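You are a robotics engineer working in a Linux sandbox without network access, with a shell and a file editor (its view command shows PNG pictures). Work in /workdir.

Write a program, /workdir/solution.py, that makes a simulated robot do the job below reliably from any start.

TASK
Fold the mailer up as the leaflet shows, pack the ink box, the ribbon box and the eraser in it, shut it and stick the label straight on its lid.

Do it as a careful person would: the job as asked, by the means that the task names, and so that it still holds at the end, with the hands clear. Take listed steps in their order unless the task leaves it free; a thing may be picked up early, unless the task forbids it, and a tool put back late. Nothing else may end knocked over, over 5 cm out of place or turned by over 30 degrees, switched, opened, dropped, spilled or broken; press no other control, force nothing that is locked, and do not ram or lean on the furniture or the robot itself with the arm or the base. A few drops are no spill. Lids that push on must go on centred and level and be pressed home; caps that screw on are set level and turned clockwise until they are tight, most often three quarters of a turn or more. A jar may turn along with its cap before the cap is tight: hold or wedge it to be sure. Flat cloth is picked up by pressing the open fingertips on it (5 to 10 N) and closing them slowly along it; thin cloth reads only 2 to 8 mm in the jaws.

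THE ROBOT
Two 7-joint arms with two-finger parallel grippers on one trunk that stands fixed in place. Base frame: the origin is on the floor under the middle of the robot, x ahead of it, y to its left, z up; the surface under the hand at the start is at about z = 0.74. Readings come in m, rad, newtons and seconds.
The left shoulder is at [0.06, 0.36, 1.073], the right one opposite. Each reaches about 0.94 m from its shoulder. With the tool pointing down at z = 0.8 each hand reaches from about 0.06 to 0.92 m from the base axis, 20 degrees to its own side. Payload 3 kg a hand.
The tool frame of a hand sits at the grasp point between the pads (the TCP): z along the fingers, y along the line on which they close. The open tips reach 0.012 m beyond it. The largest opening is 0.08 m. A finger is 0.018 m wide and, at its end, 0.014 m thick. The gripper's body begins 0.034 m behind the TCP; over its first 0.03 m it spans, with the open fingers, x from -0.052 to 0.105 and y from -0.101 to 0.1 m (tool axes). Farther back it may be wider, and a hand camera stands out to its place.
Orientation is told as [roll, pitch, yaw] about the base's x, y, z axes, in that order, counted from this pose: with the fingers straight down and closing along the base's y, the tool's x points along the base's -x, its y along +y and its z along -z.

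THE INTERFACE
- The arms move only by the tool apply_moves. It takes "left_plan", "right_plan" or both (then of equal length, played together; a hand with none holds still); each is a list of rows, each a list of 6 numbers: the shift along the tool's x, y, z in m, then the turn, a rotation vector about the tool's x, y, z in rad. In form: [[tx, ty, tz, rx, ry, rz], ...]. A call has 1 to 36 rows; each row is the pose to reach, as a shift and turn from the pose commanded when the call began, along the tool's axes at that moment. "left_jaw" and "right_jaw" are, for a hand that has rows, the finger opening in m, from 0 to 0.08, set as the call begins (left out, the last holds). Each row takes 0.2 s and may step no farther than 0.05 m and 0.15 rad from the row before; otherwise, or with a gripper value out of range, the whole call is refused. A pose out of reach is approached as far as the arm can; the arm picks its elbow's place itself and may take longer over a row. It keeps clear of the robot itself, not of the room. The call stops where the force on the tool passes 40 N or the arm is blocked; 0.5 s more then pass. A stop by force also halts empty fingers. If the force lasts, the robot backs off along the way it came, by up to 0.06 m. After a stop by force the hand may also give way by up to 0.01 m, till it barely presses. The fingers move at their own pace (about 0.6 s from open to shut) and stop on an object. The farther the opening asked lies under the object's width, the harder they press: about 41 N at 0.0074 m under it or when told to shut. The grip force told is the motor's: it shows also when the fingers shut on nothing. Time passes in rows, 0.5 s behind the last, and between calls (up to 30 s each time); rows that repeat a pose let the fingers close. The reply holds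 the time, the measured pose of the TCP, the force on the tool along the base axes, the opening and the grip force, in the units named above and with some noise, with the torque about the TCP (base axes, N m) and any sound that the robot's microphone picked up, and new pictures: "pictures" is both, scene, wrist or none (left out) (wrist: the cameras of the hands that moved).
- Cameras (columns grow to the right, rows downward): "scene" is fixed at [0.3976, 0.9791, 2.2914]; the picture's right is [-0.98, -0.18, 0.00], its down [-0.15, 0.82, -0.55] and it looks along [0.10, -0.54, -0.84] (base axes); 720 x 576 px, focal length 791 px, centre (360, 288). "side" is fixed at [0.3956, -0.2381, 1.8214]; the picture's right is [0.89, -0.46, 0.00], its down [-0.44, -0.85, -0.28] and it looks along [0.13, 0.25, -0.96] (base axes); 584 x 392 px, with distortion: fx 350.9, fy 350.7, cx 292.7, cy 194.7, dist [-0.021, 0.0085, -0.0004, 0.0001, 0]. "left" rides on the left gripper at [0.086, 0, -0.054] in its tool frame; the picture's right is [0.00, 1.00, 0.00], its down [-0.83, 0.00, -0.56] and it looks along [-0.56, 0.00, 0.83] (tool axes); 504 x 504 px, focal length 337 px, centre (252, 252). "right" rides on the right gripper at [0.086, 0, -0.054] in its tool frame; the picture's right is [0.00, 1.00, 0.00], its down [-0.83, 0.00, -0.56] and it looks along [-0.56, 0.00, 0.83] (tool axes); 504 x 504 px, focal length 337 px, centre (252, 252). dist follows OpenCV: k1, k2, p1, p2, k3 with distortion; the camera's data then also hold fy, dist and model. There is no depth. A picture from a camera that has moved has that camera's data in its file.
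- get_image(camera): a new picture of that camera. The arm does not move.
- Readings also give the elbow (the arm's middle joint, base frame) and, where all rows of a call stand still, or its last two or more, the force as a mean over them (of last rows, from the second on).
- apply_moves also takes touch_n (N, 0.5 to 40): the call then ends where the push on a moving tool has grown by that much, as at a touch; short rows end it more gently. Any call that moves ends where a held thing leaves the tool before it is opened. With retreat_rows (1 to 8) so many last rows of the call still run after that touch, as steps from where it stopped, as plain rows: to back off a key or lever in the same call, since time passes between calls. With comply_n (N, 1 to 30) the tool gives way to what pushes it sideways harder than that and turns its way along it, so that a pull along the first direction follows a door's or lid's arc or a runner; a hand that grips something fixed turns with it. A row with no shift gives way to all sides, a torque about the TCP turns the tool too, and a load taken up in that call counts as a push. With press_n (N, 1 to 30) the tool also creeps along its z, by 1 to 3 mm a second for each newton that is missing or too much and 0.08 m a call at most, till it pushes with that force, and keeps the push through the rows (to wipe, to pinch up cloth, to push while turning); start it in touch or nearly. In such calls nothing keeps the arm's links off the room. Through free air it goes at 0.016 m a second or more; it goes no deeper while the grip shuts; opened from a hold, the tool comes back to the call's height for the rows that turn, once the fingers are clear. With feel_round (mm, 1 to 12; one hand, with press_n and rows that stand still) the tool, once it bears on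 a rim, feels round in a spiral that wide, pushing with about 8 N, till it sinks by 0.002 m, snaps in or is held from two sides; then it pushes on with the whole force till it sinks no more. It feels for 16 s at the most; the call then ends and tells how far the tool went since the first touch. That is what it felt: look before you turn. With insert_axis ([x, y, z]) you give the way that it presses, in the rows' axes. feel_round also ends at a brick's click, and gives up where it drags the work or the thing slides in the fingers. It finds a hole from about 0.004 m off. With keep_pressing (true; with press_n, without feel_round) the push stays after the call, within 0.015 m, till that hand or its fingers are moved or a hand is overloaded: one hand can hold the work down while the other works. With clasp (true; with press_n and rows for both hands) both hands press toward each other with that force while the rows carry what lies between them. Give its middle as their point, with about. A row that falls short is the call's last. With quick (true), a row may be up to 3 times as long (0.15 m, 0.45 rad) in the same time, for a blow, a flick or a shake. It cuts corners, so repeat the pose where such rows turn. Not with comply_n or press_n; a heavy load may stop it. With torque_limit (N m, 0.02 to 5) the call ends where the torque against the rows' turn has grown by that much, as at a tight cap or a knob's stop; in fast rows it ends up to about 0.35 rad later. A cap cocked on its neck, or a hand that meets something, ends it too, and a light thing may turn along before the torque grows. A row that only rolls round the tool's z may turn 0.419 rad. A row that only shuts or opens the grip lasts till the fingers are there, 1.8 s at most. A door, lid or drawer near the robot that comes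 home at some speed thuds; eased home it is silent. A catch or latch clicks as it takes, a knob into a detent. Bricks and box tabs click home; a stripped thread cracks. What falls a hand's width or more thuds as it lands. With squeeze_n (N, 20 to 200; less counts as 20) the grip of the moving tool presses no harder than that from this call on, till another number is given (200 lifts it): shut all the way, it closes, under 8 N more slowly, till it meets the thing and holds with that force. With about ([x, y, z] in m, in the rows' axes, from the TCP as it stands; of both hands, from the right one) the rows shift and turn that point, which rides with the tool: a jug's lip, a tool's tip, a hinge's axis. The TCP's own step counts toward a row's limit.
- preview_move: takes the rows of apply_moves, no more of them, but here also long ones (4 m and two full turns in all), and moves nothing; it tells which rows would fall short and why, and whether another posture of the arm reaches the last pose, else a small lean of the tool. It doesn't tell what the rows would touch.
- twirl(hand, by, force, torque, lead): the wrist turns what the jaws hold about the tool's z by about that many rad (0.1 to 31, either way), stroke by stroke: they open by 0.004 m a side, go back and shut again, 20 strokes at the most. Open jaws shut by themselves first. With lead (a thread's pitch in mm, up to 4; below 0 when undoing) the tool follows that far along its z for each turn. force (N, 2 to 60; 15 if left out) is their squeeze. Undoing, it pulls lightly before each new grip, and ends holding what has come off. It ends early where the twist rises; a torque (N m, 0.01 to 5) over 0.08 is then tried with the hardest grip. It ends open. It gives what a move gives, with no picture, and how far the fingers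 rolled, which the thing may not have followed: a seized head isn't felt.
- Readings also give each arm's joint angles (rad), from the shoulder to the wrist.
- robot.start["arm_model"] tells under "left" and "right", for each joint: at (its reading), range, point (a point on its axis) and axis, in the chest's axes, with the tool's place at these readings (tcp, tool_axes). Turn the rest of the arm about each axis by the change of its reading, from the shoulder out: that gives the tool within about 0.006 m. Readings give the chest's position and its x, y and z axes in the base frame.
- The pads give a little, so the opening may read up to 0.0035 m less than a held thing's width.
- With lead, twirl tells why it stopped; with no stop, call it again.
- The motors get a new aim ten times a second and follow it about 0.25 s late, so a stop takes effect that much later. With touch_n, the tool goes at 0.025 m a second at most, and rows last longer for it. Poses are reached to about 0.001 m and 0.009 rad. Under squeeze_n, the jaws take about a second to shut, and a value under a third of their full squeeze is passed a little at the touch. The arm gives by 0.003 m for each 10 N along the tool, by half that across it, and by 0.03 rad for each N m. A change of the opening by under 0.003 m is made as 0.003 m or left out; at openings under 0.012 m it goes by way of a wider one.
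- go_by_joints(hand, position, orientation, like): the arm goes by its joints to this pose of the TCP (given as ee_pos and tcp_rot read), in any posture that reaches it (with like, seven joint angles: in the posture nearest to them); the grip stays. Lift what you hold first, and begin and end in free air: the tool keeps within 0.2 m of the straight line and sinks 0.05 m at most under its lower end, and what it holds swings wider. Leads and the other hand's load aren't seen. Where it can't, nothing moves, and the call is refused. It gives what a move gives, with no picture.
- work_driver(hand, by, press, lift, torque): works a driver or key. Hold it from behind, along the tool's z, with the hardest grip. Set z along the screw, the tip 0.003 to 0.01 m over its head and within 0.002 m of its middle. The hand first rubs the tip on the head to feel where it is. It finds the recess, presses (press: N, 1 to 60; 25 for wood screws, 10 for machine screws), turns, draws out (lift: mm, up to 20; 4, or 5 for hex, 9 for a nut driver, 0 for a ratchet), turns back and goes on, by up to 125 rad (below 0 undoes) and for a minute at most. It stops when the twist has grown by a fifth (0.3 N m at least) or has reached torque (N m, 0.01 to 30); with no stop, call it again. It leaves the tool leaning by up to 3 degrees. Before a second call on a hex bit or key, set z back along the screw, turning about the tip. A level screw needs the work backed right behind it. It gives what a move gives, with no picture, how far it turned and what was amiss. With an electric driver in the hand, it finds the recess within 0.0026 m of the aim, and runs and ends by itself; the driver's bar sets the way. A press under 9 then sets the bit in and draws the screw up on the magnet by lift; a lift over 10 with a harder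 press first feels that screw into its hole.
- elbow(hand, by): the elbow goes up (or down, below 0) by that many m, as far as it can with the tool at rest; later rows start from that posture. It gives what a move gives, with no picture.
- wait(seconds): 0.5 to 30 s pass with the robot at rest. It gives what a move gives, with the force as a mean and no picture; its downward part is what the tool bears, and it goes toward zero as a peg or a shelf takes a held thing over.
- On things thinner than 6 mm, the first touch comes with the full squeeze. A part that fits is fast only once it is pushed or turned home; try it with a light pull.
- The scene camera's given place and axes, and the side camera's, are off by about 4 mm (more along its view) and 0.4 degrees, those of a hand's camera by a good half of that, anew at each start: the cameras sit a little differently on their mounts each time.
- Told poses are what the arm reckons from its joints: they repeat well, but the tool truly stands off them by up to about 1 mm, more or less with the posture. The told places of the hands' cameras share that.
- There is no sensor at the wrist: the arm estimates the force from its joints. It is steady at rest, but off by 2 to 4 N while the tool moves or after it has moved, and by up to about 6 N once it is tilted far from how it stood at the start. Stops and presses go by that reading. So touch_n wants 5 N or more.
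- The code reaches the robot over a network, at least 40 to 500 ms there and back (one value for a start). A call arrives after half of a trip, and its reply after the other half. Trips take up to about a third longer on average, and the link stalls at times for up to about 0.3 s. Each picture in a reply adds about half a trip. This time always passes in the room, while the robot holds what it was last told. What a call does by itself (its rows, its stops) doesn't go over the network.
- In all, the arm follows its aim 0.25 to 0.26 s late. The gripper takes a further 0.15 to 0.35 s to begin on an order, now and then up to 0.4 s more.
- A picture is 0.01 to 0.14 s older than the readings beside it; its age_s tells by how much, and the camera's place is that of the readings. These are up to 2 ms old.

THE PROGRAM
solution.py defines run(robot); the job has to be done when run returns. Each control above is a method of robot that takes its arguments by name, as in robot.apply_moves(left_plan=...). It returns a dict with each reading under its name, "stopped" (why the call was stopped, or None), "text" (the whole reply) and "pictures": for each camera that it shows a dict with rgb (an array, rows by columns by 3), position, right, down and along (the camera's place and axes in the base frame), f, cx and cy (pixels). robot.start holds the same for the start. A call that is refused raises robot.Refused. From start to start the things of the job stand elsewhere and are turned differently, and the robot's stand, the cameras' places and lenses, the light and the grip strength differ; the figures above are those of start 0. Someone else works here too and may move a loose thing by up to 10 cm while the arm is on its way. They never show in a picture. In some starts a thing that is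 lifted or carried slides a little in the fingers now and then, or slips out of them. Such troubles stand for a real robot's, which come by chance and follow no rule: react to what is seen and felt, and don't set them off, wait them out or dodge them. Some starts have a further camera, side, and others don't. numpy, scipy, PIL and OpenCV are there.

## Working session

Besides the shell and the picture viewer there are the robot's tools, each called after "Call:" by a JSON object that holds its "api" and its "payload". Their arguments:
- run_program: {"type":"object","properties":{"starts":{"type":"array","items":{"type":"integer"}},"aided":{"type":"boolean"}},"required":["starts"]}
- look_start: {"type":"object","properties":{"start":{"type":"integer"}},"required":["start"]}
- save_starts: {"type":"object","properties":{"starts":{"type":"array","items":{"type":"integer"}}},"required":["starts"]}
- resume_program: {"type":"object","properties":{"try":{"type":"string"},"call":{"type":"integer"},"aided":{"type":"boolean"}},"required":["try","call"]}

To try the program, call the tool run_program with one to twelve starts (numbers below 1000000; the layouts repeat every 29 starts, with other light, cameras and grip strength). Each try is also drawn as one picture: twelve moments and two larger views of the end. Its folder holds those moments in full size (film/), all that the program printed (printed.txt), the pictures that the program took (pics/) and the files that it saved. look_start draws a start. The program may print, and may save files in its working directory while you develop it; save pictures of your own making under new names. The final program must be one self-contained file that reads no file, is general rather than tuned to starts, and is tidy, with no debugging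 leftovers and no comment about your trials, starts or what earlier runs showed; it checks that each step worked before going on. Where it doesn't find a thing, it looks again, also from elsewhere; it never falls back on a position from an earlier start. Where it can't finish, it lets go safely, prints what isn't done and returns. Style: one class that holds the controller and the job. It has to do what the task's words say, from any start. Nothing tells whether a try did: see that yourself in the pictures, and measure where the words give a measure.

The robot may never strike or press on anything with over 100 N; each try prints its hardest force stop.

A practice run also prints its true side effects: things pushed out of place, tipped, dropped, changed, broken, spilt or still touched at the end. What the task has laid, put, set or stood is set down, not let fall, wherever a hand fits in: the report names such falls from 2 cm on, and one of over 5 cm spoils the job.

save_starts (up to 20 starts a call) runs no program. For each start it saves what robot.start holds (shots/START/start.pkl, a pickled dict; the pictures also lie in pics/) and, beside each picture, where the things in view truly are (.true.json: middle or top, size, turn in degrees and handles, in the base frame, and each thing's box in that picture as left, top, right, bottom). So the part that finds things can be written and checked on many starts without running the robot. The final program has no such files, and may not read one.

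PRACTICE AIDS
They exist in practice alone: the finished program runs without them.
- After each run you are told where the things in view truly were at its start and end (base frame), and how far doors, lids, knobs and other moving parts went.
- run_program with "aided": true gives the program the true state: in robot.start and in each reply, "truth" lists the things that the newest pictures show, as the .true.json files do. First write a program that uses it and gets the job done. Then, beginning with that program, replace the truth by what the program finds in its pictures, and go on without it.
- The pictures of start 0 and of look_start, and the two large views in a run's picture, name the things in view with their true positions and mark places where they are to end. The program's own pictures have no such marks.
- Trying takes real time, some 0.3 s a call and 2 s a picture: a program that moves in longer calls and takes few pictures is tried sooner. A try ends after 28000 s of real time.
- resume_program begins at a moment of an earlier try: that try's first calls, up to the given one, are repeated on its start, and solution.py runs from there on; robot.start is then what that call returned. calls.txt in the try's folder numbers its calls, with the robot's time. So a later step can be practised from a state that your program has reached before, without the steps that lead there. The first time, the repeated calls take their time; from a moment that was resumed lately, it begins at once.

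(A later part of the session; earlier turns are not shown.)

```bash
cd /workdir; cat src/c_vision.py src/d_table.py
```

```text
    # ---------------------------------------------------------------- seeing

    def camera(self, view):
        """The calibrated pose of the camera that took the picture."""
        return view['told'] @ self.mount[view['hand']]

    def project(self, view, points):
        local = apply(np.linalg.inv(self.camera(view)), points)
        return view['f'] * local[..., :2] / np.maximum(local[..., 2:], 1) + (view['cx'], view['cy']) - PIXEL

    @staticmethod
    def sample(image, pixels, outside=0):
        pixels = pixels.astype(np.float32)
        return cv2.remap(image, pixels[..., 0], pixels[..., 1], cv2.INTER_LINEAR, borderValue=outside)

    @staticmethod
    def paint(image, pixels, value=1):
        """Fills the convex hull of the pixels."""
        cv2.fillConvexPoly(image, cv2.convexHull(np.round(16 * pixels.clip(-4000, 4000)).astype(np.int32)), value, shift=4)

    def hand_parts(self, name):
        """The corners of boxes that enclose the hand."""
        half = 500 * self.reading[name + '_opening']
        boxes = [[(-12, 12), (sign * (half - 2), sign * (half + depth)), span]
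                 for sign in (-1, 1) for depth, span in ((18, (-20, 2)), (30, (-50, -18)))]
        boxes += [[(-30, 30), (-105, 105), (-115, -44)], [(-55, 108), (-22, 22), (-105, -50)],
                  [(-55, 55), (-55, 55), (-280, -115)]]
        return [apply(self.measured(name), corners(*box)) for box in boxes]

    def develop(self, name, picture):
        """A picture with its camera, its colours relative to the table's, and where no hand hides the view."""
        axes = np.array([picture['right'], picture['down'], picture['along']]).T
        view = {'hand': name, 'told': pose(1000 * np.array(picture['position']), Rotation.from_matrix(axes).as_matrix()),
                'f': picture['f'], 'cx': picture['cx'], 'cy': picture['cy']}
        hidden = np.zeros(picture['rgb'].shape[:2], np.uint8)
        ahead = np.linalg.inv(view['told'])
        for owner in HANDS:
            for part in self.hand_parts(owner)[:4 if owner == name else None]:
                if apply(ahead, part)[:, 2].min() > 5:
                    self.paint(hidden, self.project(view, part))
        view['clear'] = 1 - cv2.dilate(hidden, np.ones((9, 9), np.uint8))
        rgb = cv2.GaussianBlur(picture['rgb'].astype(np.float32), (0, 0), 0.7) + 2
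        if name not in self.grey:
            pixels = self.project(view, GRID[(abs(GRID[..., 0] - 550) < 150) & (abs(GRID[..., 1]) < 500)][None])
            colours = self.sample(rgb, pixels)[self.sample(view['clear'], pixels) > 0]
            shares = colours / colours.sum(1, keepdims=True)
            grey = np.full(3, 1 / 3)
            for width in (0.07, 0.04, 0.02, 0.02):
                grey = np.median(shares[np.linalg.norm(shares - grey, axis=1) < width], axis=0)
            self.grey[name] = 3 * grey
        rgb /= self.grey[name].astype(np.float32)
        view['light'] = rgb.mean(2)
        red, green, blue = np.moveaxis(rgb / view['light'][..., None], 2, 0)
        view['tint'] = np.dstack([(red - blue) / 2, (red + blue) / 2 - green])
        view['card'] = self.cardness(view)
        return view

    def look(self, names=HANDS):
        """Fresh views from these hands."""
        self.reading = self.robot.apply_moves(**{name + '_plan': [[0.0] * 6] for name in names}, pictures='wrist')
        return [self.develop(name, self.reading['pictures'][name]) for name in names]

    def cardness(self, view):
        """From 0 to 1: how much each pixel has the card's colour."""
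        brown = self.brown[view['hand']]
        share = view['tint'] @ brown / (brown @ brown)
        aside = np.linalg.norm(view['tint'] - share[..., None] * brown, axis=2)
        return (np.clip((share - 0.3) / 0.4, 0, 1) * (aside < 0.1) * (share < 1.9)).astype(np.float32)

    @staticmethod
    def panel_frames(base, angle):
        frames = {'base': base}
        for name in HINGES:
            parent, (x, y), hinge, _ = PANELS[name]
            point = (x * hinge, y * hinge, CARD / 2)
            frames[name] = frames[parent] @ pose(point, spin(np.radians(angle[name]) * np.array([y, -x, 0])), point)
        return frames

    @staticmethod
    def panel_corners(frames, name, height):
        outline = PANELS[name][3]
        return apply(frames[name], np.c_[outline, np.full(len(outline), height)])

    def silhouette(self, view, frames):
        mask = np.zeros_like(view['clear'])
        for name in frames:
            self.paint(mask, self.project(view, np.r_[self.panel_corners(frames, name, 0),
                                                      self.panel_corners(frames, name, CARD)]))
        return mask

    def outline_errors(self, view, frames, window):
        """Points on the model's outline, their panels, how far the card's edge is seen outside them (px),
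        and how they move in that direction (px per mm)."""
        points, normals, owners = [], [], []
        for name in frames:
            outline = self.panel_corners(frames, name, CARD / 2)
            pixels = self.project(view, outline)
            edges = np.roll(pixels, -1, 0) - pixels
            lengths = np.linalg.norm(edges, axis=1) + 1e-9
            outward = edges[:, ::-1] * [1, -1] / lengths[:, None]
            outward *= np.sign(((pixels - pixels.mean(0)) * outward).sum())
            for a, b, normal, length in zip(outline, np.roll(outline, -1, 0), outward, lengths):
                count = int(min(length, np.linalg.norm(b - a)) / 4)
                points.append(a + (np.arange(count)[:, None] + 0.5) / max(count, 1) * (b - a))
                normals += [normal] * count
                owners += [name] * count
        points, normals, owners = np.concatenate(points), np.array(normals), np.array(owners)
        pixels = self.project(view, points)
        slopes = np.stack([((self.project(view, points + 0.01 * step) - pixels) * normals).sum(1) * 100
                           for step in np.eye(3)], 1)
        thickness = abs((slopes * [frames[name][:3, 2] for name in owners]).sum(1)) * CARD / 2
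        offsets = np.arange(-window, window) + 0.5
        lines = pixels[:, None] + (thickness[:, None] + offsets)[..., None] * normals[:, None]
        expected = self.sample(self.silhouette(view, frames), lines)
        keep = ((expected == (offsets < 0)) | (abs(offsets) < 2)).all(1) & self.sample(view['clear'], lines).all(1)
        errors = self.sample(view['card'], lines).sum(1) - window
        return points[keep], owners[keep], errors[keep], slopes[keep]

    def fit(self, views, loose=(), calibrate=False, windows=(16, 16, 10, 10, 6, 6, 4, 4, 4)):
        """Fits the mailer's place, the `loose` hinges and, if asked, the cameras' mounts to the card's outline.
        Returns the share of the outline that agrees."""
        loose = list(loose)
        spreads = np.array([30, 30, 0.2] + [0.3] * len(loose) + ([3] * 3 + [0.005] * 3) * 2 * calibrate)
        carried = {name: [name] for name in PANELS}
        for name in HINGES[::-1]:
            carried[PANELS[name][0]] += carried[name]
        total = np.zeros(len(spreads))
        for window in windows:
            frames = self.panel_frames(self.base, self.angle)
            blocks, errors = [], []
            for view in views:
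                points, owners, error, slopes = self.outline_errors(view, frames, window)
                block = np.zeros((len(points), len(spreads)))
                block[:, :2] = slopes[:, :2]
                block[:, 2] = np.cross(points - self.base[:3, 3], slopes)[:, 2]
                for column, name in enumerate(loose, 3):
                    _, (x, y), hinge, _ = PANELS[name]
                    arms = points - apply(frames[name], (x * hinge, y * hinge, CARD / 2))
                    block[:, column] = (np.cross(arms, slopes) @ frames[name][:3, :3] @ (y, -x, 0)
                                        * np.isin(owners, carried[name]))
                if calibrate:
                    camera, first = self.camera(view), 3 + len(loose) + 6 * HANDS.index(view['hand'])
                    block[:, first:first + 3] = -slopes @ camera[:3, :3]
                    block[:, first + 3:first + 6] = -np.cross(points - camera[:3, 3], slopes) @ camera[:3, :3]
                blocks.append(block)
                errors.append(error)
            block, errors = np.concatenate(blocks), np.concatenate(errors)
            weights = 0.2 / (1 + (errors / (0.3 * window)) ** 2) ** (2 if window < 10 else 0.5)
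            change = np.linalg.solve(block.T * weights @ block + np.diag(spreads ** -2.0),
                                     block.T @ (weights * errors) - total / spreads ** 2)
            total += change
            self.base = pose(self.base[:3, 3] + [*change[:2], 0], spin([0, 0, change[2]]) @ self.base[:3, :3])
            for name, step in zip(loose, change[3:]):
                self.angle[name] += np.degrees(step)
            for name, step in zip(HANDS, change[3 + len(loose):].reshape(-1, 6)):
                self.mount[name] = self.mount[name] @ pose(step[:3], spin(step[3:]))
        return np.mean(abs(errors) < 2) if len(errors) > 30 else 0.0

    def overlap(self, views, angle):
        """How well the model with these hinge angles covers the card in the views."""
        frames = self.panel_frames(self.base, {**self.angle, **angle})
        return sum((2 * view['card'][self.silhouette(view, frames) & view['clear'] > 0] - 1).sum() for view in views)

    def find_item(self, views, item):
        """The item's frame, from the outline of its colour in the view that shows it best, or None."""
        length, width, height = ITEMS[item]
        block = corners((-length / 2, length / 2), (-width / 2, width / 2), (0, height))
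        directions = np.array([cos(np.arange(0, 360, 10)), sin(np.arange(0, 360, 10))])
        best, found = 0.45, None
        for view in views:
            warm, pink = np.moveaxis(view['tint'], 2, 0)
            colour = {'ink box': warm < -0.07, 'ribbon box': (warm > 0.15) & (pink < -0.12), 'eraser': pink > 0.09}[item]
            colour = cv2.morphologyEx((colour & (view['light'] > 30)) * view['clear'], cv2.MORPH_OPEN, np.ones((3, 3), np.uint8))
            pale = (view['light'] > 1.45 * np.median(view['light'])) & (view['card'] < 0.5)
            mask = cv2.morphologyEx((colour | pale) & view['clear'], cv2.MORPH_OPEN, np.ones((3, 3), np.uint8))
            count, labels = cv2.connectedComponents(cv2.morphologyEx(mask, cv2.MORPH_CLOSE, np.ones((5, 5), np.uint8)))
            votes = np.bincount(labels[colour > 0], minlength=count)[1:]
            for label in [1 + index for index in np.argsort(-votes)[:3] if votes[index] > 80]:
                pixels = np.argwhere(labels == label)[:, ::-1]
                centre = self.ground(view, pixels.mean(0), height)
                if not 100 < centre[0] < 1000 or abs(centre[1]) > 700:
                    continue
                reach = pixels @ directions
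                trusted = self.sample(view['clear'], (pixels[reach.argmax(0)] + 3 * directions.T)[None])[0]

                def errors(guess):
                    shown = self.project(view, apply(flat(*guess[:3]), block))
                    return np.r_[((shown @ directions).max(0) - reach.max(0) + guess[3]) * (0.05 + trusted), guess[3]]

                place = flat(*min((least_squares(errors, [*centre[:2], yaw, 0], loss='soft_l1') for yaw in (0, 60, 120)),
                                  key=lambda result: result.cost).x[:3])
                model, seen = np.zeros_like(mask), np.zeros_like(mask)
                self.paint(model, self.project(view, apply(place, block)))
                self.paint(seen, pixels)
                score = (model & seen).sum() / (model | seen).sum() * trusted.mean()
                if score > best:
                    best, found = score, place
        return found

    def ground(self, view, pixel, height):
        """Where the pixel's ray meets the level `height` above the table."""
        camera = self.camera(view)
        ray = camera[:3, :3] @ [*(pixel + PIXEL - (view['cx'], view['cy'])), view['f']]
        return camera[:3, 3] + ray * (TABLE + height - camera[2, 3]) / ray[2]

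    # ---------------------------------------------------------------- the table

    @staticmethod
    def cells(points):
        """The map's column and row at these points."""
        return (np.asarray(points)[..., 1::-1] - GRID[0, 0, 1::-1]) / CELL

    def lookup(self, chart, points):
        column, row = np.moveaxis(np.round(self.cells(points)).astype(int), -1, 0)
        return chart[row.clip(0, chart.shape[0] - 1), column.clip(0, chart.shape[1] - 1)]

    @staticmethod
    def distances(mask):
        """The distance of each cell from the mask, negative inside it."""
        mask = np.uint8(mask)
        return CELL * (cv2.distanceTransform(1 - mask, cv2.DIST_L2, 5) - cv2.distanceTransform(mask, cv2.DIST_L2, 5))

    def footprint(self, places):
        """The cells that the flat blank covers in any of these frames."""
        mask = np.zeros(GRID.shape[:2], np.uint8)
        for place in places:
            for name in PANELS:
                self.paint(mask, self.cells(self.panel_corners({name: place}, name, 0)))
        return mask

    def item_outline(self, item):
        length, width, _ = ITEMS[item]
        return apply(self.items[item], corners(np.linspace(-length, length, 5) / 2, np.linspace(-width, width, 3) / 2, [0]))

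    def overview(self, shift=0):
        """Views of the whole table from above."""
        views = []
        for x, y, lean in ((400, 280, -28), (540, 150, -20)):
            for name in HANDS:
                self.travel(name, pose([x, shift - y * SIGN[name], 1250], hand(180, lean), CAMERA), jaw=80)
            views += self.look()
        return views

    def find_blank(self, views):
        """Locates the flat blank anywhere on the table."""
        pixels = [self.project(view, GRID) for view in views]
        seen = sum(self.sample(view['clear'], at) for view, at in zip(views, pixels))
        card = sum(self.sample((2 * view['card'] - 1) * view['clear'], at) for view, at in zip(views, pixels))
        card = (card / np.maximum(seen, 1)).astype(np.float32)
        best, middle = -np.inf, 56
        for yaw in range(0, 360, 4):
            template = self.footprint([flat(*GRID[middle, middle, :2], yaw)])[:2 * middle + 1, :2 * middle + 1]
            score = cv2.filter2D(card, -1, template / template.sum(), borderType=cv2.BORDER_CONSTANT)
            if score.max() > best:
                best, self.base = score.max(), flat(*GRID.reshape(-1, 3)[score.argmax(), :2], yaw)
        if best < 0.5:
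            return False
        for name in HANDS:
            own = [view for view in views if view['hand'] == name]
            frames = self.panel_frames(self.base, self.angle)
            tints = np.concatenate([view['tint'][cv2.erode(self.silhouette(view, frames) & view['clear'],
                                                           np.ones((15, 15), np.uint8)) > 0] for view in own])
            if len(tints) > 500:
                self.brown[name] = np.median(tints, axis=0)
            for view in own:
                view['card'] = self.cardness(view)
        self.fit(views, windows=(12, 12, 8, 8))
        return True

    def chart(self, views):
        """Maps the table's near edge, the distance from things that must not be touched, and the distance
        from where the table is not free."""
        bare = np.zeros(GRID.shape[:2], np.uint8)
        for view in views:
            neutral = np.linalg.norm(cv2.blur(view['tint'], (5, 5)), axis=2) < 0.04
            light = view['light'] / np.median(view['light'][neutral & (view['clear'] > 0)])
            even = cv2.morphologyEx(np.log(light), cv2.MORPH_GRADIENT, np.ones((3, 3), np.uint8)) < 0.12
            mask = np.uint8(neutral & even & (light > 0.5) & (light < 1.4)) & view['clear']
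            _, labels, stats, _ = cv2.connectedComponentsWithStats(cv2.erode(mask, np.ones((5, 5), np.uint8)), connectivity=4)
            mask = np.uint8((stats[:, cv2.CC_STAT_AREA] > 2500)[labels] & (labels > 0))
            bare |= self.sample(cv2.dilate(mask, np.ones((7, 7), np.uint8)), self.project(view, GRID))
        loose = self.footprint([self.base])
        for item in self.items:
            self.paint(loose, self.cells(self.item_outline(item)))
        free = bare | cv2.dilate(loose, np.ones((7, 7), np.uint8))
        share = free[:, abs(GRID[0, :, 1]) < 450].mean(1) - 0.65
        first = np.cumsum(share[GRID[:, 0, 0] < 550][::-1])[::-1].argmax()
        self.edge = GRID[first, 0, 0]
        free[:first + 2] = 1
        blocked = cv2.morphologyEx(1 - free, cv2.MORPH_OPEN, np.ones((4, 4), np.uint8))
        _, regions = cv2.connectedComponents(1 - blocked, connectivity=4)
        blocked = regions != self.lookup(regions, self.base[:3, 3])
        blocked[GRID[..., 0] < 150] = True
        self.room = self.distances(blocked)
        self.footing = self.distances(blocked | (GRID[..., 0] < self.edge))

    def survey(self):
        """Finds the flat blank, the items and the free table; looks from elsewhere if one is missing."""
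        for shift in (0, 90, -90):
            views = self.overview(shift)
            found = {item: self.find_item(views, item) for item in ITEMS}
            if self.find_blank(views) and all(place is not None for place in found.values()):
                self.items = found
                return self.chart(views)
        raise RuntimeError('the blank and the three items were not all found')

    def rim(self, places):
        """Points along the flat blank's edge for each of the places (x, y, yaw)."""
        contour = max(cv2.findContours(self.footprint([flat(500, 0, 0)]), cv2.RETR_EXTERNAL, cv2.CHAIN_APPROX_NONE)[0],
                      key=len)[::3, 0]
        return self.spread(GRID[contour[:, 1], contour[:, 0], :2] - (500, 0), places)

    @staticmethod
    def spread(points, places):
        """The mailer's points (x, y) in the world for each of the places (x, y, yaw)."""
        x, y, yaw = np.moveaxis(np.asarray(places, float)[..., None], -2, 0)
        u, v = np.transpose(points)
        return np.stack([x + u * cos(yaw) - v * sin(yaw), y + u * sin(yaw) + v * cos(yaw)], -1)

    def work_place(self):
        """Where to fold: lid away from the robot, the hands' sweep clear, the front wall on the table."""
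        places = corners(np.arange(330, 600, 5), np.arange(-40, 180, 5), [-90])
        zone = np.array(WORK_ZONE + [(-x, y) for x, y in WORK_ZONE[::-1]])
        zone = np.linspace(zone, np.roll(zone, 1, 0), 12).reshape(-1, 2)
        clearance = self.lookup(self.room, self.spread(zone, places)).min(1)
        cost = (np.maximum(15 - clearance, 0) / 2) ** 2 + (np.maximum(self.edge + 140 - places[:, 0], 0) / 3) ** 2
        cost += (((places[:, :2] - (470, 20)) / (25, 40)) ** 2).sum(1)
        return places[cost.argmin()].astype(float)

    def route(self, goal):
        """Places that take the blank to the goal: slide, turn about its middle, slide."""
        middle = [(0, 45)]
        start = np.array([*self.base[:2, 3], heading(self.base)])
        ends = self.spread(middle, [start, goal])[:, 0]
        pivots = np.r_[ends, corners(np.arange(self.edge + 90, 720, 20), np.arange(-160, 280, 20))]
        short = wrap(goal[2] - start[2])
        best, lowest = None, np.inf
        for turn in (short, short - 360 * np.sign(short)):
            steps = np.linspace(0, 1, 2 + int(abs(turn) / 5))
            yaws = start[2] + turn * np.r_[np.zeros(12), steps, np.ones(12)]
            centres = np.concatenate([np.linspace(ends[0], pivots, 12, endpoint=False), [pivots] * len(steps),
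                                      np.linspace(pivots, ends[1], 13)[1:]]).swapaxes(0, 1)
            routes = np.dstack([centres - self.spread(middle, np.c_[0 * yaws, 0 * yaws, yaws])[:, 0],
                                np.broadcast_to(yaws, centres.shape[:2])])
            clearance = self.lookup(self.room, self.rim(routes)).min(2)
            cost = (np.maximum(25 - clearance, 0) ** 2).sum(1) + 2 * abs(turn)
            cost += np.linalg.norm(np.diff(centres, axis=1), axis=2).sum(1)
            if cost.min() < lowest:
                best, lowest = routes[cost.argmin()], cost.min()
        moving = np.r_[True, abs(np.diff(best, axis=0)).max(1) > 1e-6]
        return best[moving]

    def swept(self, route):
        """The distance from all that the blank and the fingers will pass over."""
        mask = self.footprint([flat(*place) for place in route])
        self.paint(mask, self.cells(self.spread(LOW_ZONE + [(-x, y) for x, y in LOW_ZONE], route[-1])))
        return self.distances(mask)

    def comfort(self, name, target):
        """How far (mm or degrees) a pose with the fingers down is from the limits of reach and of the wrist."""
        offset = target[:2, 3] - (60, -360 * SIGN[name])
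        twist = self.twist(name, target) + SIGN[name] * np.degrees(np.arctan2(offset[1], offset[0]))
        return min(795 - np.linalg.norm(offset), 290 - twist, twist)

    def clearance(self, target):
        return self.lookup(self.room, apply(target, HAND_OUTLINE)).min()

    def pins(self, route):
        """Fingertip poses in two opposite corners between ear and side flap, and how many places of the route
        they can take the blank through."""
        frames = [flat(*place) for place in route]
        options = []
        for across, along in ((1, 1), (1, -1), (-1, 1), (-1, -1)):
            choices = {}
            for name in HANDS:
                corner = SIGN[name] * np.array([across, along, 0])
                choices[name] = []
                for azimuth in (0, 90, 180, 270):
                    half = (14, 9, 0) if azimuth % 180 else (9, 14, 0)
                    pin = pose(corner * (np.array([137, 53.5, 0]) + half) + (0, 0, 1.9), hand(azimuth))
                    path = [frame @ pin for frame in frames]
                    margins = [min(self.clearance(target), self.comfort(name, target),
                                   -SIGN[name] * (target[1, 3] - frame[1, 3]) - 20) for target, frame in zip(path, frames)]
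                    margins = np.minimum.accumulate(margins)
                    jumps = abs(np.diff([self.twist(name, target) for target in path], prepend=self.twist(name, path[0])))
                    margins[np.cumsum(jumps > 90) > 0] = -1
                    choices[name].append((margins, pin, corner))
            for left in choices['left']:
                for right in choices['right']:
                    count = int((np.minimum(left[0], right[0]) > 0).sum())
                    ease = min(left[0][max(count - 1, 0)], 40) + min(right[0][max(count - 1, 0)], 40)
                    twists = [abs(self.twist(name, frames[count // 2] @ choice[1]) - 150)
                              for name, choice in zip(HANDS, (left, right))]
                    options.append((count + ease / 10 - sum(twists) / 200, count, {'left': left[1:], 'right': right[1:]}))
        return max((option for option in options if option[1] > 1), key=lambda option: option[0], default=(0, 0, None))[1:]

    def slide_blank(self, route):
        """Cages the blank between two shut fingertips and takes it along the route as far as the arms allow."""
        count, pins = self.pins(route)
        if not count:
            raise RuntimeError('no room to take hold of the blank')
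        outside = {name: pose(corner * 9) @ pin for name, (pin, corner) in pins.items()}
        for name in HANDS:
            self.travel(name, self.base @ raised(outside[name], 90), jaw=0)
        expected = self.base
        if self.fit(self.look()) < 0.4 or np.linalg.norm((self.base - expected)[:2, 3]) > 15:
            return
        self.settle({name: self.base @ raised(outside[name], 6) for name in HANDS})
        self.move({name: [self.base @ outside[name]] for name in HANDS}, step=1)
        self.move({name: [self.base @ pin] for name, (pin, _) in pins.items()}, step=4)
        frames = [flat(*place) for place in route[1:count]]
        self.move({name: [frame @ pin for frame in frames] for name, (pin, _) in pins.items()}, step=12, turn=3, rest=2)
        self.move({name: [frames[-1] @ outside[name], frames[-1] @ raised(outside[name], 10)] for name in HANDS}, step=6)

    # ---------------------------------------------------------------- the items

    def grip_pose(self, name, item, height, lengthwise):
        """The roomiest way to take the item, and the opening that it will read."""
        length, width, _ = ITEMS[item]
        others = [self.item_outline(other) for other in self.items if other != item]
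        options = []
        for azimuth in (0, 180, 90, 270)[:4 if lengthwise and length < 70 else 2]:
            span = length if azimuth % 180 else width
            for shift in (0, -12, 12)[:1 if azimuth % 180 else 3]:
                target = self.items[item] @ pose([shift, 0, height], hand(azimuth))
                fingers = apply(target, corners((-9, 9), np.array([-1, 1]) * (min(span + 22, 80) / 2 + 14), [0]))
                gap = min([np.linalg.norm((fingers[:, None] - other)[..., :2], axis=2).min() for other in others] + [99])
                margin = min(self.clearance(target), self.comfort(name, target), gap - 8, 20)
                options.append((margin - abs(shift) / 3 - 6 * (span == length) - abs(self.twist(name, target) - 150) / 60,
                                target, span))
        return max(options, key=lambda option: option[0])[1:]

    def pick(self, name, item, height, lengthwise=False):
        """Takes the item with the fingertips `height` above its bottom. Returns the hand's pose in the item's
        frame, or None if the item isn't where it was seen."""
        for _ in range(3):
            target, span = self.grip_pose(name, item, height, lengthwise)
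            self.travel(name, raised(target, 85), jaw=80)
            expected, found = self.items[item], self.find_item(self.look([name]), item)
            if found is None:
                return None
            self.items[item] = found
            if np.linalg.norm((found - expected)[:2, 3]) < 20:
                break
        target, span = self.grip_pose(name, item, height, lengthwise)
        if abs(wrap(heading(target) - heading(self.aim[name]))) > 20:
            self.travel(name, raised(target, 85))
        self.settle({name: raised(target, 25)}, jaw=min(span + 22, 80))
        if self.move({name: [target]}, step=5, touch_n=7):
            return None
        self.move({name: [target]}, rest=5, jaw=0)
        return np.linalg.inv(self.items[item]) @ target if self.holds(name, span) else None

    def holds(self, name, span):
        return abs(1000 * self.reading[name + '_opening'] - span) < 7

    def let_go(self, name, play=12):
        """Opens the jaws a little and lifts the hand off."""
        self.move({name: [self.aim[name]]}, rest=4, jaw=min(round(1000 * self.reading[name + '_opening']) + play, 80))
        self.move({name: [raised(self.aim[name], 70)]}, step=20)

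    def park(self, item, swept):
        """Sets an item down where nothing will pass."""
        name = 'left' if self.items[item][1, 3] > self.base[1, 3] else 'right'
        self.withdraw(PARTNER[name])
        grip = self.pick(name, item, 5, lengthwise=True)
        if grip is not None:
            here = self.aim[name]
            spots = GRID[::2, ::2].reshape(-1, 3)
            radius = np.linalg.norm(spots[:, :2] - (60, -360 * SIGN[name]), axis=1)
            cost = np.linalg.norm(spots[:, :2] - here[:2, 3], axis=1) + 2 * np.maximum(abs(radius - 500) - 130, 0)
            cost += 40 * np.maximum(60 - self.lookup(swept, spots), 0) + 40 * np.maximum(65 - self.lookup(self.footing, spots), 0)
            for other in self.items.keys() - {item}:
                cost += 40 * np.maximum(105 - np.linalg.norm(spots[:, :2] - self.items[other][:2, 3], axis=1), 0)
            outline = apply(here, HAND_OUTLINE) - here[:3, 3]
            cost += 20 * np.maximum(20 - self.lookup(self.room, spots[:, None] + outline).min(1), 0)
            ways = np.linspace(here[:3, 3], spots, 10)[1:, :, None]
            blocked = self.lookup(self.room, ways + outline).min((0, 2)) < 0
            best = (cost + 150 * blocked).argmin()
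            there = pose([*spots[best, :2], here[2, 3]], here[:3, :3])
            lift = 90 if blocked[best] else 26
            self.move({name: [raised(here, lift), raised(there, lift), raised(there, 8)]}, step=20)
            self.move({name: [raised(there, 0.5)]}, step=3, touch_n=6)
            self.items[item] = there @ np.linalg.inv(grip)
        self.let_go(name)

    def make_room(self):
        """Clears the items away and brings the blank to the place for folding."""
        goal = None
        for _ in range(10):
            self.survey()
            wanted = self.work_place()
            if goal is None or abs(wanted - goal).max() > 30:
                goal = wanted
            arrived = abs(self.base[:2, 3] - goal[:2]).max() < 10 and abs(wrap(heading(self.base) - goal[2])) < 3
            route = self.route(goal)
            swept = self.swept(route)
            crowding = [item for item in ITEMS if self.lookup(swept, self.item_outline(item)).min() < (0 if arrived else 12)]
            if arrived and not crowding:
                return
            try:
                for item in crowding:
                    self.park(item, swept)
                if not crowding:
                    self.slide_blank(route)
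            except RuntimeError as trouble:
                self.recover(trouble)
        raise RuntimeError('the blank could not be brought to a clear place')
```

```bash
cd /workdir; cat src/e_fold.py; cat dev/stub.py dev/mk.sh dev/ed.py dev/lg.sh
```

```text
    # ---------------------------------------------------------------- working on the mailer
    # The steps are written for the right hand as the main one; they are mirrored when the left hand leads.

    def lead(self, name):
        self.main, self.other = name, PARTNER[name]

    def placed(self, local):
        """The world pose for one given in the mailer's frame."""
        sign = SIGN[self.main]
        return self.base @ np.diag([sign, 1, 1, 1]) @ local @ np.diag([1, sign, 1, 1])

    def local(self, target):
        sign = SIGN[self.main]
        return np.diag([sign, 1, 1, 1]) @ np.linalg.inv(self.base) @ target @ np.diag([1, sign, 1, 1])

    def tip(self, name):
        return self.local(self.measured(name))[:3, 3]

    def force(self, name):
        force = self.reading.get(name + '_mean force', self.reading[name + '_wrist_force'])
        return self.base[:3, :3].T @ force * (SIGN[self.main], 1, 1)

    def go(self, name, *path, **options):
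        """Moves one hand through poses in the mailer's frame."""
        return self.move({name: [self.placed(target) for target in path]}, **options)

    def approach(self, name, target, height=110, jaw=None):
        self.travel(name, self.placed(target), height, jaw)

    def nudge(self, name, shift, **options):
        return self.go(name, pose(shift) @ self.local(self.aim[name]), **options)

    def lift(self, name, height):
        """Eases off what the hand presses on and goes up."""
        above = raised(self.measured(name), height)
        try:
            self.move({name: [raised(self.measured(name), 3)]}, step=4, rest=0)
        except RuntimeError as trouble:
            print('lifting on after:', trouble)
        self.settle({name: above})

    def feel(self, name, direction, force, first, stiffness, limit):
        """Creeps in a direction until the hand pushes with `force`. Returns the force that the hand then feels."""
        before, gone, step = self.force(name), 0, first
        while gone <= limit:
            self.nudge(name, step * np.array(direction), step=1.5, rest=3)
            gone += step
            felt = self.force(name) - before
            push = -felt @ direction
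            if push > 0.8 * force:
                return felt
            step = (force - push) / stiffness if push > 2 else np.clip(force / stiffness, 2, 4)
        raise RuntimeError('nothing was felt where the card should be')

    def hold_down(self, name, force):
        """Presses the card below the fingertips onto the table and stays."""
        x, y, z = self.feel(name, (0, 0, -1), force, first=8, stiffness=2, limit=25)
        self.nudge(name, (x / 5, y / 5, (z - force) / 2 - np.hypot(x, y) / 4), step=3, rest=2)

    def hold_flap(self, name):
        """Holds the blank down by the flat side flap on the hand's own side."""
        sign = 1 if name == self.main else -1
        self.approach(name, pose([178 * sign, 0, 10], hand(90 - 90 * sign, 12)), jaw=70)
        self.hold_down(name, 21)

    def touch_table(self, name, at):
        """Lowers the fingertips, posed by at(height), onto the table. Returns the height that they read there."""
        self.go(name, *[at(height) for height in (18, 11, 7, 5, 3.8, 3, *np.arange(2.6, -1.7, -0.3))], rest=2)
        return self.tip(name)[2]

    def bite(self, name, at, direction, reach, force):
        """Sets the back of a finger, posed by at(distance from the hinge, height), against the edge of a flat panel.
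        Returns the table's height and the distance that keeps up the push."""
        floor = self.touch_table(name, lambda height: at(reach + 7, height)) + 0.3
        self.go(name, at(reach + 7, floor), rest=0)
        self.go(name, at(reach + 3, floor), step=2, rest=3)
        self.feel(name, direction, force, first=3, stiffness=3, limit=12)
        return floor, reach - (self.local(self.aim[name]) - at(reach, floor))[:3, 3] @ direction

    def watch(self):
        """Views of the mailer from both sides."""
        for name in HANDS:
            self.travel(name, self.base @ self.viewpoint((40 * SIGN[name], 40, 30), hand(90 - 90 * SIGN[name]), 340),
                        height=190, jaw=80)
        return self.look()

    def inspect(self, expected=None, loose=()):
        """Looks at the mailer and measures its place and the `loose` hinges. The `expected` hinges are searched for
        from flat on."""
        expected = expected or {}
        self.angle.update(expected)
        views = self.watch()
        self.fit(views, [*loose, *expected], windows=(16, 16, 10, 10))
        for hinge, angle in expected.items():
            self.angle[hinge] = max([self.angle[hinge], *np.linspace(0, angle, 8)],
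                                    key=lambda guess: self.overlap(views, {hinge: guess}) - 0.3 * abs(guess - angle))
        agreement = self.fit(views, [*loose, *expected], windows=(10, 10, 6, 6, 4, 4, 4))
        self.mark('inspect %.2f ' % agreement + ' '.join('%s=%.0f' % (ab(h), self.angle[h]) for h in [*loose, *expected]) + ' |')
        return views

    def calibrate(self):
        """Finds how the cameras sit on the hands, from views of the flat blank from several sides."""
        views = []
        for name in HANDS:
            self.lead(name)
            self.withdraw(self.other)
            for target, turn in (((0, 40, 0), hand(-165)), ((250, 40, 0), hand(-90, -20))):
                self.approach(name, self.viewpoint(target, turn, 330), jaw=80)
                views += self.look([name])
        views += self.watch()
        if self.fit(views, calibrate=True, windows=(12, 12, 8, 8, 6, 6, 4, 4, 4, 4)) < 0.5:
            raise RuntimeError('the blank does not look as it should')
        self.mark('calibrated')

    def fold_front(self):
        """Lifts the front wall by its edge and creases it well beyond upright."""
        self.lead('right')

        def edge(distance, height):
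            return pose([55, -51.5 - distance, height], hand(0), (0, -16, 0))

        def face(distance, height, lean=0):
            return pose([55, -51.5 - distance, height], hand(-90, lean), (-9, 0, 0))

        self.approach('right', pose([150, -140, 90], hand(0)), jaw=4)
        self.approach('left', pose([-20, 60, 100], hand(90, 25)), jaw=80)
        self.go('left', pose([-20, 21, 13], hand(90, 25)))
        self.hold_down('left', 21)
        floor = 0.8
        if self.angle['front'] < 9:
            self.go('right', edge(63, 30))
            floor, radius = self.bite('right', edge, (0, 1, 0), 56, 8)
            self.go('right', *[edge(*polar(radius, angle) + (0, floor)) for angle in range(4, 37, 4)], rest=0)
            self.go('right', *[edge(distance, floor + radius * sin(36)) for distance in (56, 70)], step=4)
        self.go('right', face(75, 30), face(62, floor + 2))
        self.go('right', *[face(54 * cos(angle), floor + max(2, 54 * sin(angle) - 9), np.interp(angle, [25, 65], [0, 15]))
                           for angle in range(10, 66, 5)], step=6)
        arc = [face(*polar(np.interp(angle, [70, 100, 140], [46, 38, 28]), angle, 1.5) + (0, 1.5), 20)
               for angle in range(72, 140, 6)]
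        self.go('right', *arc, step=10, rest=2)
        self.go('right', *arc[::-2], face(60, 90, 10))
        self.lift('left', 100)
        self.inspect({'front': 68})

    def raise_back(self):
        """Lifts the lid by the tuck flap's edge until lid and back wall stay off the table."""
        self.lead('right')

        def edge(distance, height):
            return pose([-25, 51.5 + distance, height], hand(-90), (9, 0, 0))

        def about_lid(angle, radius):
            return edge(*polar(radius, angle) + (56.8, floor))

        def beneath(angle, radius, drop):
            return edge(radius * cos(angle), max(3, radius * sin(angle) - drop))

        self.approach('left', pose([-100, 240, 130], hand(-90)), jaw=0)
        self.go('left', edge(213, 60))
        self.approach('right', pose([22, -15, 100], hand(-90)), jaw=80)
        self.go('right', pose([22, -15, 14], hand(-90)))
        self.hold_down('right', 20)
        if self.angle['lid'] + self.angle['back'] < 5:
            floor, radius = self.bite('left', edge, (0, -1, 0), 206.5, 6)
            radius -= 56.8
            self.go('left', *[about_lid(angle, radius - angle / 40) for angle in (1, 2, 3, *range(4, 37, 2))], rest=0)
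            self.go('left', *[about_lid(angle, radius + (36 - angle) / 3) for angle in range(34, 5, -3)], edge(215, 12), step=20)
        self.go('left', edge(213, 6), edge(211, 3), edge(206, 3), step=3)
        self.go('left', *[beneath(angle, np.interp(angle, [15, 30, 55], [205, 206.5, 208]), 17.5)
                          for angle in (5, 6, 8, 10, 12, 14, 16, 18, 21, 24, 27, 30, 35, 40, 45, 50, 55)])
        self.go('left', *[beneath(angle, 210, 22) for angle in range(55, 24, -5)], edge(215, 60))
        self.lift('right', 90)

    def fold_back(self):
        """Swings the lid over the base, which creases the back wall."""
        self.lead('right')

        def finger(distance, height, azimuth=-45):
            return pose([-40, 51.5 + distance, height], hand(azimuth), (9, 14, 0))

        self.hold_flap('right')
        self.go('left', finger(215, 50, -90), finger(212, 25, -90))
        self.go('left', *[finger(*polar(207, angle) - (0, 32), np.interp(angle, [35, 70], [-90, -45]))
                          for angle in range(18, 81, 5)])
        arc = [finger(*polar(174, angle, 1.5) + (0, 1.5)) for angle in (85, 92, 100, 110, 120, 130, 138, 145, 152, 157)]
        self.go('left', *arc, step=15, rest=2)
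        self.go('left', *arc[::-2], finger(*polar(174, 70)), finger(*polar(174, 60)), finger(120, 230))
        self.lift('right', 90)
        self.angle['lid'] = 18
        self.inspect({'back': 67}, ['front', 'lid', 'tuck'])

    def crease_front(self):
        """Presses the front wall almost flat on the base, so that it will stand upright by itself."""
        self.lead('right')

        def face(angle):
            distance, height = polar(46, angle, 1.5)
            return pose([-30, -51.5 - distance, 1.5 + height], hand(-90, 20), (-9, 0, 0))

        above = pose([-30, -110, 100], hand(-90, 20))
        self.approach('left', above, height=190, jaw=0)
        self.hold_flap('right')
        self.go('left', *map(face, range(45, 141, 5)), step=10, rest=2)
        for angle in (148, 154, 158, 161, 164, 167):
            self.go('left', face(angle), step=2, rest=2)
            if self.tip('left')[2] < 22 or np.linalg.norm(self.force('left')) > 30:
                break
        self.go('left', *map(face, range(150, 59, -10)), above)
        self.lift('right', 90)
        self.inspect({'front': 86, 'left front ear': -20, 'right front ear': -20}, ['back', 'lid', 'tuck'])

    def fold_ears(self, side):
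        """Creases both ears of one side inward while the other hand holds the opposite side flap down."""
        self.lead(side)
        sweep = (0, 15, 30, 45, 60, 75, 90, 105, 120, 135, 145)

        def back_ear(angle):
            turn = (rot('x', np.interp(angle, [0, 90], [0, 5])) @ rot('y', np.interp(angle, [15, 60, 90], [30, 10, 0]))
                    @ hand(-min(angle, 90)))
            x, y = polar(np.interp(angle, [0, 90, 145], [24, 27, 28]), angle, 1.5)
            start = max(78, 60 + 40 * cos(self.angle['back']))
            return pose([90 + x, np.interp(angle, [0, 30, 90, 135], [start, 62, 60, 61]) - y,
                         np.interp(angle, [0, 45, 90, 120], [28, 30, 25, 21])], turn, (-9, -25, 0))

        def front_ear(angle):
            azimuth = np.interp(angle, [30, 90], [-135, -90])
            x, y = polar(np.interp(angle, [0, 90, 145], [30, 32, 36]), angle, 1.5 + 9 * abs(sin(angle - azimuth)))
            return pose([90 + x, y - 54, 20], hand(azimuth), (0, -35, 0))

        self.approach(self.main, pose([200, 90, 200], hand(-20, 10)), height=190, jaw=50)
        self.hold_flap(self.other)
        self.go(self.main, *[pose(shift) @ back_ear(0) for shift in ((70, 0, 60), (40, 0, 8), (15, 0, 2), (0, 0, 0))])
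        self.go(self.main, *map(back_ear, sweep), step=8, rest=2)
        self.go(self.main, back_ear(120), pose([10, -10, 10]) @ back_ear(105), pose([90, -5, 90], hand(-90, 8)), step=15)
        self.go(self.main, *[pose(shift) @ front_ear(-15) for shift in ((0, -14, 70), (0, -14, 15), (0, -14, 0))], jaw=70)
        self.go(self.main, *map(front_ear, (-15, *sweep)), step=8, rest=2)
        self.go(self.main, front_ear(120), pose([10, 0, 10]) @ front_ear(90), pose([15, 0, 70]) @ front_ear(90), step=15)
        self.lift(self.other, 90)
        self.inspect({f'{side} front ear': 75, f'{side} back ear': 75}, ['front', 'back', 'lid', 'tuck'])

    def hold_front(self):
        """The other hand pinches the front wall upright and presses it down."""
        turn = hand(180, 8)
        middle = -51.5 - 25 * cos(self.angle['front'])
        self.approach(self.main, pose([215, -22, 110], hand(-90)), height=190, jaw=4)
        self.approach(self.other, pose([-66, middle, 110], turn), height=190, jaw=70)
        self.go(self.other, pose([-66, middle, 45], turn), pose([-66, middle, 24], turn))
        self.go(self.other, pose([-66, -51.5, 24], turn), jaw=0, step=3, rest=5)
        if not 0.8 < 1000 * self.reading[self.other + '_opening'] < 6:
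            raise RuntimeError('the front wall was not caught')
        self.nudge(self.other, (0, 0, -6), step=2, rest=2)

    def fold_inner(self):
        """Lifts the inner wall by its edge and folds it back onto the outer wall."""
        def edge(distance, height, y=-22):
            return pose([153.7 + distance, y, height], hand(-90), (0, 16, 0))

        self.go(self.main, edge(64, 80), edge(64, 30), jaw=4)
        floor, radius = self.bite(self.main, edge, (-1, 0, 0), 56.3, 8)
        self.go(self.main, *[edge(*polar(radius, angle) + (0, floor)) for angle in range(3, 52, 3)],
                *[edge(*polar(radius + (51 - angle) / 4, angle) + (0, floor)) for angle in range(48, 11, -4)],
                edge(66, 10), edge(62, 3))
        self.go(self.main, *[edge(54 * cos(angle), max(3, floor + 54 * sin(angle) - 9)) for angle in range(10, 71, 5)], step=6)
        self.go(self.main, *[edge(*polar(np.interp(angle, [70, 120], [42, 48]), angle, 3) + (-1.5, 5),
                                  np.interp(angle, [80, 130], [-22, 0])) for angle in range(76, 173, 6)], rest=2)
        self.go(self.main, *[pose([x, 0, z], hand(-90)) for x, z in ((135, 32), (158, 52), (180, 62), (182, 80))])

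    @staticmethod
    def astride(x, z, roll, at=(0, 0, 0), lean=-12):
        """A pose with the jaws across the side wall, rolled outward."""
        return pose([x, -15, z], rot('y', roll) @ hand(-90, lean), at)

    def raise_outer(self):
        """Raises the outer wall by the inner one, pushes it upright, and ends with the palm over its ridge."""
        def pinched(angle):
            roll = np.interp(angle, [10, 70], [0, 14])
            return self.astride(*polar(63.8, angle) + polar(20.5, 90 + roll) + (93.3, 1.5), -roll)

        def pad(x, z, roll, gap=80, lean=-12):
            return self.astride(x, z, roll, (0, -gap / 2, 0), lean)

        upright = polar(49, 88) + (93.3, 1.5)
        self.go(self.main, *[self.astride(160, z, 0) for z in (80, 79, 78, 60, 35, 25, 22)], jaw=40)
        self.go(self.main, self.astride(157, 22, 0), jaw=0, rest=4)
        self.go(self.main, *map(pinched, range(4, 77, 4)))
        self.go(self.main, pad(113, 83, -14, 20), jaw=20, rest=3)
        self.go(self.main, pad(140, 84, 0, 50), pad(160, 70, 20), pad(160, 40, 35), pad(150, 23, 35), jaw=80, step=12)
        self.go(self.main, *[pad(*polar(49, angle) + (93.3, 1.5), 35) for angle in range(28, 90, 4)])
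        self.go(self.main, *[pad(*upright, 35, gap) for gap in (68, 56, 50)], jaw=50, rest=3)
        self.go(self.main, pad(95, 44, 30, 46, -6), pad(95, 30, 26, 46, -6), pad(94, 21, 24, 46, -6), jaw=46, step=5, rest=3)

    def palm(self, *path, **options):
        """Moves the main hand's palm over the ridge; each step is (x, z, roll)."""
        self.go(self.main, *[self.astride(*step, (0, 0, -47), -6) for step in path], step=1.5, turn=2, **options)
        return 'click' in self.reading['text']

    def steady_back(self):
        """The main hand keeps the mailer down while the other one leaves the front wall and pushes the back wall upright."""
        self.palm((92, 66, 24), (91, 62, 23), rest=2)
        self.go(self.other, pose([-66, -51.5, 24], hand(180, 8)), jaw=30, rest=4)
        self.go(self.other, pose([-66, -55, 75], hand(180, 8)), pose([-120, -55, 90], hand(180, 8)))
        self.go(self.other, pose([-230, 0, 130], hand(170, 8)), pose([-230, 140, 130], hand(120, 15)),
                pose([-85, 160, 85], hand(90, 35)), pose([-85, 115, 46], hand(90, 35)), jaw=80, rest=0)
        self.go(self.other, pose([-85, 62, 46], hand(90, 35)), step=6, rest=2)

    def latch(self, x):
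        """With the ridge flipped over at x, draws the inner wall in and presses its tab into the base's slot."""
        for dx, z, gap in ((-4, 61, 24), (-1, 64, 16), (0, 66, 12), (0, 66, 8)):
            self.palm((x + dx, z, 0), jaw=gap, rest=3)
        if not self.holds(self.main, 9):
            raise RuntimeError('the side wall did not fold over the ears')
        clicked = any(self.palm((x, z, 0), rest=3) for z in (60, 57, 55, 53, 51))
        self.palm((x, 58, 0), jaw=30, rest=4)
        self.palm((x, 54, 0), rest=2)
        return clicked

    def tip_lid_back(self):
        """The other hand bends the lid backward, out of the wrists' way."""
        def finger(angle):
            y, z = polar(125, 90 - angle, -16)
            return pose([-60, 53 + y, 58 + z], hand(180))

        self.go(self.other, pose([-85, 115, 46], hand(90, 35)), pose([-85, 160, 85], hand(90, 35)),
                pose([-220, 140, 190], hand(130, 15)), pose([-200, -15, 190], hand(180)), pose([-60, -15, 190], hand(180)), jaw=0)
        self.go(self.other, *map(finger, range(-10, 71, 10)))
        self.go(self.other, *map(finger, range(60, -1, -20)), pose([-160, 0, 190], hand(180)))

    def fold_side(self, side):
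        self.lead(side)
        first = side == 'right'
        self.hold_front()
        self.fold_inner()
        self.raise_outer()
        if first:
            self.steady_back()
            self.palm((85, 61.5, 21), (79, 60, 10), (72, 57, 0), (67, 54, 0), (68, 54, 0), rest=2)
            clicked = self.latch(72)
            self.base = self.base @ pose([(self.tip(side)[0] - 90) * SIGN[side], 0, 0])
            self.tip_lid_back()
        else:
            self.palm((92, 66, 24), (91, 61, 22), (87, 60, 10), (84, 57, 0), (82, 54, 0), rest=2)
            clicked = self.latch(90)
            self.let_go(self.other, 40)
        self.lift(side, 80)
        self.mark('click %s' % clicked)
        self.angle.update({'front': 89, 'back': 89, 'lid': -30, f'{side} front ear': 90, f'{side} back ear': 90,
                           f'{side} ridge': 85, f'{side} inner': 95, f'{side} outer': 90})
        self.inspect(None, ['front', 'back', 'lid', 'tuck', f'{side} outer'])



# ======================= dev stub
import os, pickle, time, sys, traceback
SH={'mailer front wall':'front','mailer back wall':'back','mailer lid':'lid','mailer tuck flap':'tuck'}
for s_ in HANDS:
    for a_,b_ in(('front ear','front ear'),('back ear','back ear'),('outer wall','outer'),('wall top','ridge'),('inner wall','inner'),('lid wing','wing')): SH[f'mailer {s_} {a_}']=f'{s_} {b_}'
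def ab(n): return n if ' ' not in n else n[0].upper()+''.join(w[0] for w in n.split()[1:])
class Spy:
    def __init__(s,r):
        s.r=r; s.start=r.start; s.Refused=r.Refused; s.n=0; s.T={}; s.now={}; s.job=None; s.f=open('log.txt','w'); s.up(r.start)
    def up(s,r):
        if 'truth' in r: s.now={t['name']:t for t in r['truth']}; s.T.update(s.now)
    def line(s,r,names=HANDS):
        j=s.job; o=''
        if 'left_ee_pos' not in r: return o
        B=np.eye(4) if j.base is None else np.linalg.inv(j.base)
        for h in names:
            R=Rotation.from_euler('xyz',r[h+'_tcp_rot']).as_matrix()@hand(180); p=apply(B,1e3*np.array(r[h+'_ee_pos'])+R[:,2]*TIP); F=B[:3,:3]@r.get(h+'_mean force',r[h+'_wrist_force'])
            o+=f" {h[0].upper()}({p[0]:.1f},{p[1]:.1f},{p[2]:.1f}) F({F[0]:.0f},{F[1]:.0f},{F[2]:.0f}) o{r[h+'_opening']*1e3:.1f} q{r[h+'_joint angles'][2]:.1f},{r[h+'_joint angles'][4]:.1f},{r[h+'_joint angles'][5]:.1f}"
        m=s.now.get('mailer')
        if m and j.base is not None:
            p=apply(B,1e3*np.array(m['centre'])); o+=f" M({p[0]:.0f},{p[1]:.0f},{p[2]:.0f} y{wrap(m['yaw']-heading(j.base)):.0f} t{m['tilt']})"
        o+=' '+' '.join(f"{ab(SH[n])}={t['now']:.0f}" for n,t in sorted(s.now.items(),key=lambda x:SH.get(x[0],'')) if n in SH and abs(t['now'])>.7)
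        if r.get('stopped'): o+=' STOP '+r['stopped'][:110]
        for l in r['text'].split('\n'):
            if any(w in l for w in('heard','short','leant','out of reach')): o+=' | '+l[:160]
        return o
    check=told=False
    def margin(s,a):
        hs=[h for h in HANDS if h+'_plan' in a]; j=s.job
        if len(hs)!=1: return ''
        h=hs[0]; rows=np.array(a[h+'_plan']); A=j.aim[h]; d=apply(j.aim[PARTNER[h]],(0,0,-100))-apply(A,rows[-1,:3]*1000+(0,0,-100)); d[2]=0
        if np.linalg.norm(d)>420 or abs(rows[:,:3]).max()<.008: return ''
        d=A[:3,:3].T@d/np.linalg.norm(d); o=''
        for m in(24,12):
            t=s.r.preview_move(**{h+'_plan':(rows+[*d*m/1000,0,0,0]).tolist()})['text']; s.n+=1
            if 'short by' not in t: break
            o=f' MARGIN<{m} '+re.search(r'row \d+: [^;]*',t).group(0)[:50]+f'/{len(rows)}'
        return o
    def __getattr__(s,k):
        fn=getattr(s.r,k)
        def call(**a):
            mg=s.margin(a) if k=='apply_moves' and s.check else ''
            r=fn(**a); s.n+=1; s.up(r); names=[h for h in HANDS if h+'_plan' in a or a.get('hand')==h]
            if k=='go_by_joints' and not s.told: s.told=True; s.f.write(r['text'][:300].replace('\n',' / ')+' ... '+r['text'][-200:].replace('\n',' / ')+'\n')
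            fr=[f.name for f in traceback.extract_stack() if f.filename==__file__ or f.filename.endswith('solution.py')]
            fr=[f for f in fr if f not in('run','call','move','go','wrapped','<module>','stage','attempt')]
            s.f.write(f"[{s.n}] {r.get('clock',0):.0f}s {'.'.join(fr[-2:])}{s.line(r,names)}{mg}\n"); s.f.flush(); return r
        return call
def dev(robot,stages,resume=None,check=False):
    spy=Spy(robot); spy.check=check; j=MailerJob(spy); spy.job=j
    if resume:
        import glob
        S=pickle.load(open(glob.glob('/workdir/runs/%s/state_%d.pkl'%resume)[0],'rb')); j.__dict__.update(S); spy.n=resume[1]
    sv=j.overview
    def overview(*a):
        V=sv(*a); pickle.dump(([{k:v for k,v in w.items() if k in('hand','told','f','cx','cy')} for w in V],spy.T),open('views_%d.pkl'%spy.n,'wb')); return V
    dv=j.develop
    def develop(name,pic):
        pickle.dump((name,pic,{k:v for k,v in j.reading.items() if k!='pictures'},{k:v for k,v in j.__dict__.items() if k in('base','angle','mount','grey','brown','items')},spy.now),open('look_%03d_%s.pkl'%(spy.n,name),'wb')); return dv(name,pic)
    j.develop=develop
    def mark(tag):
        pickle.dump({k:v for k,v in j.__dict__.items() if k not in('robot','reading') and not callable(v)},open('state_%d.pkl'%spy.n,'wb'))
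        print(f'[{spy.n}] {j.reading["clock"]:.0f}s',tag,spy.line(j.reading,()),flush=True)
    j.mark=mark; j.spy=lambda: spy
    for st in stages:
        try: (st(j) if callable(st) else eval('j.'+st))
        except RuntimeError as e: print('FAILED',st,e); mark('fail'); break
        mark(st if isinstance(st,str) else st.__name__)
#!/bin/bash
# usage: mk.sh 'python body of run(robot)'
cd /workdir; (cat src/*.py | sed '/^def run(robot)/,$d'; cat dev/stub.py dev/probe.py; echo "def run(robot):"; echo "$1" | sed 's/^/    /') > solution.py; python3 -m pyflakes solution.py 2>/dev/null; python3 -m py_compile solution.py
def sub(f,a,b,n=1):
    f='/workdir/src/'+{'a':'a_head','b':'b_motion','c':'c_vision','d':'d_table','e':'e_fold','f':'f_finish','g':'g_job'}[f]+'.py'
    s=open(f).read(); assert s.count(a)>=1,(f,a); s=s.replace(a,b) if n==0 else s.replace(a,b,n); open(f,'w').write(s)
def redef(f,name,new):
    "replaces a whole method"
    import re
    f='/workdir/src/'+{'a':'a_head','b':'b_motion','c':'c_vision','d':'d_table','e':'e_fold','f':'f_finish','g':'g_job'}[f]+'.py'
    s=open(f).read(); m=re.search(r'(    @staticmethod\n)?    def %s\(.*?(?=\n    @static|\n    def |\n    # ---|\n\n\ndef |\Z)'%name,s,re.S); assert m,name
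    s=s[:m.start()]+(new.strip('\n')+'\n' if new else '')+s[m.end()+(0 if new else 1):]; open(f,'w').write(s)
#!/bin/bash
# usage: lg.sh run_glob from to
f=$(ls -d /workdir/runs/$1* | head -1)/log.txt
awk -F'[][]' -v a=${2:-0} -v b=${3:-9999} '$2>=a && $2<=b' $f | sed -E 's/ q[-0-9.,]+//g; s/dev\.//; s/^\[([0-9]+)\] [0-9]+s/\1/; s/ y-?0 t0\)/)/; s/ [LR][bf]e=7[4-8]//g; s/the arm would meet the other arm/arm/; s/stopped in //; s/the force on the tool passed its limit//' | cut -c1-${4:-160}
```

```bash
cd /workdir; ls runs | tail -5; ls runs/087_start16 | head -40; ls tmp | head -50; ls pics | head
```

```text
084_start1
084_start16
085_start16
086_start16
087_start16
calls.txt
film
film.png
log.txt
look_268_left.pkl
look_268_right.pkl
look_303_left.pkl
look_303_right.pkl
pics
printed.txt
solution.py
state_268.pkl
state_303.pkl
state_319.pkl
a.png
b.png
geo.py
m0.png
m12.png
m18.png
m24.png
m6.png
probe.py
t.py
```

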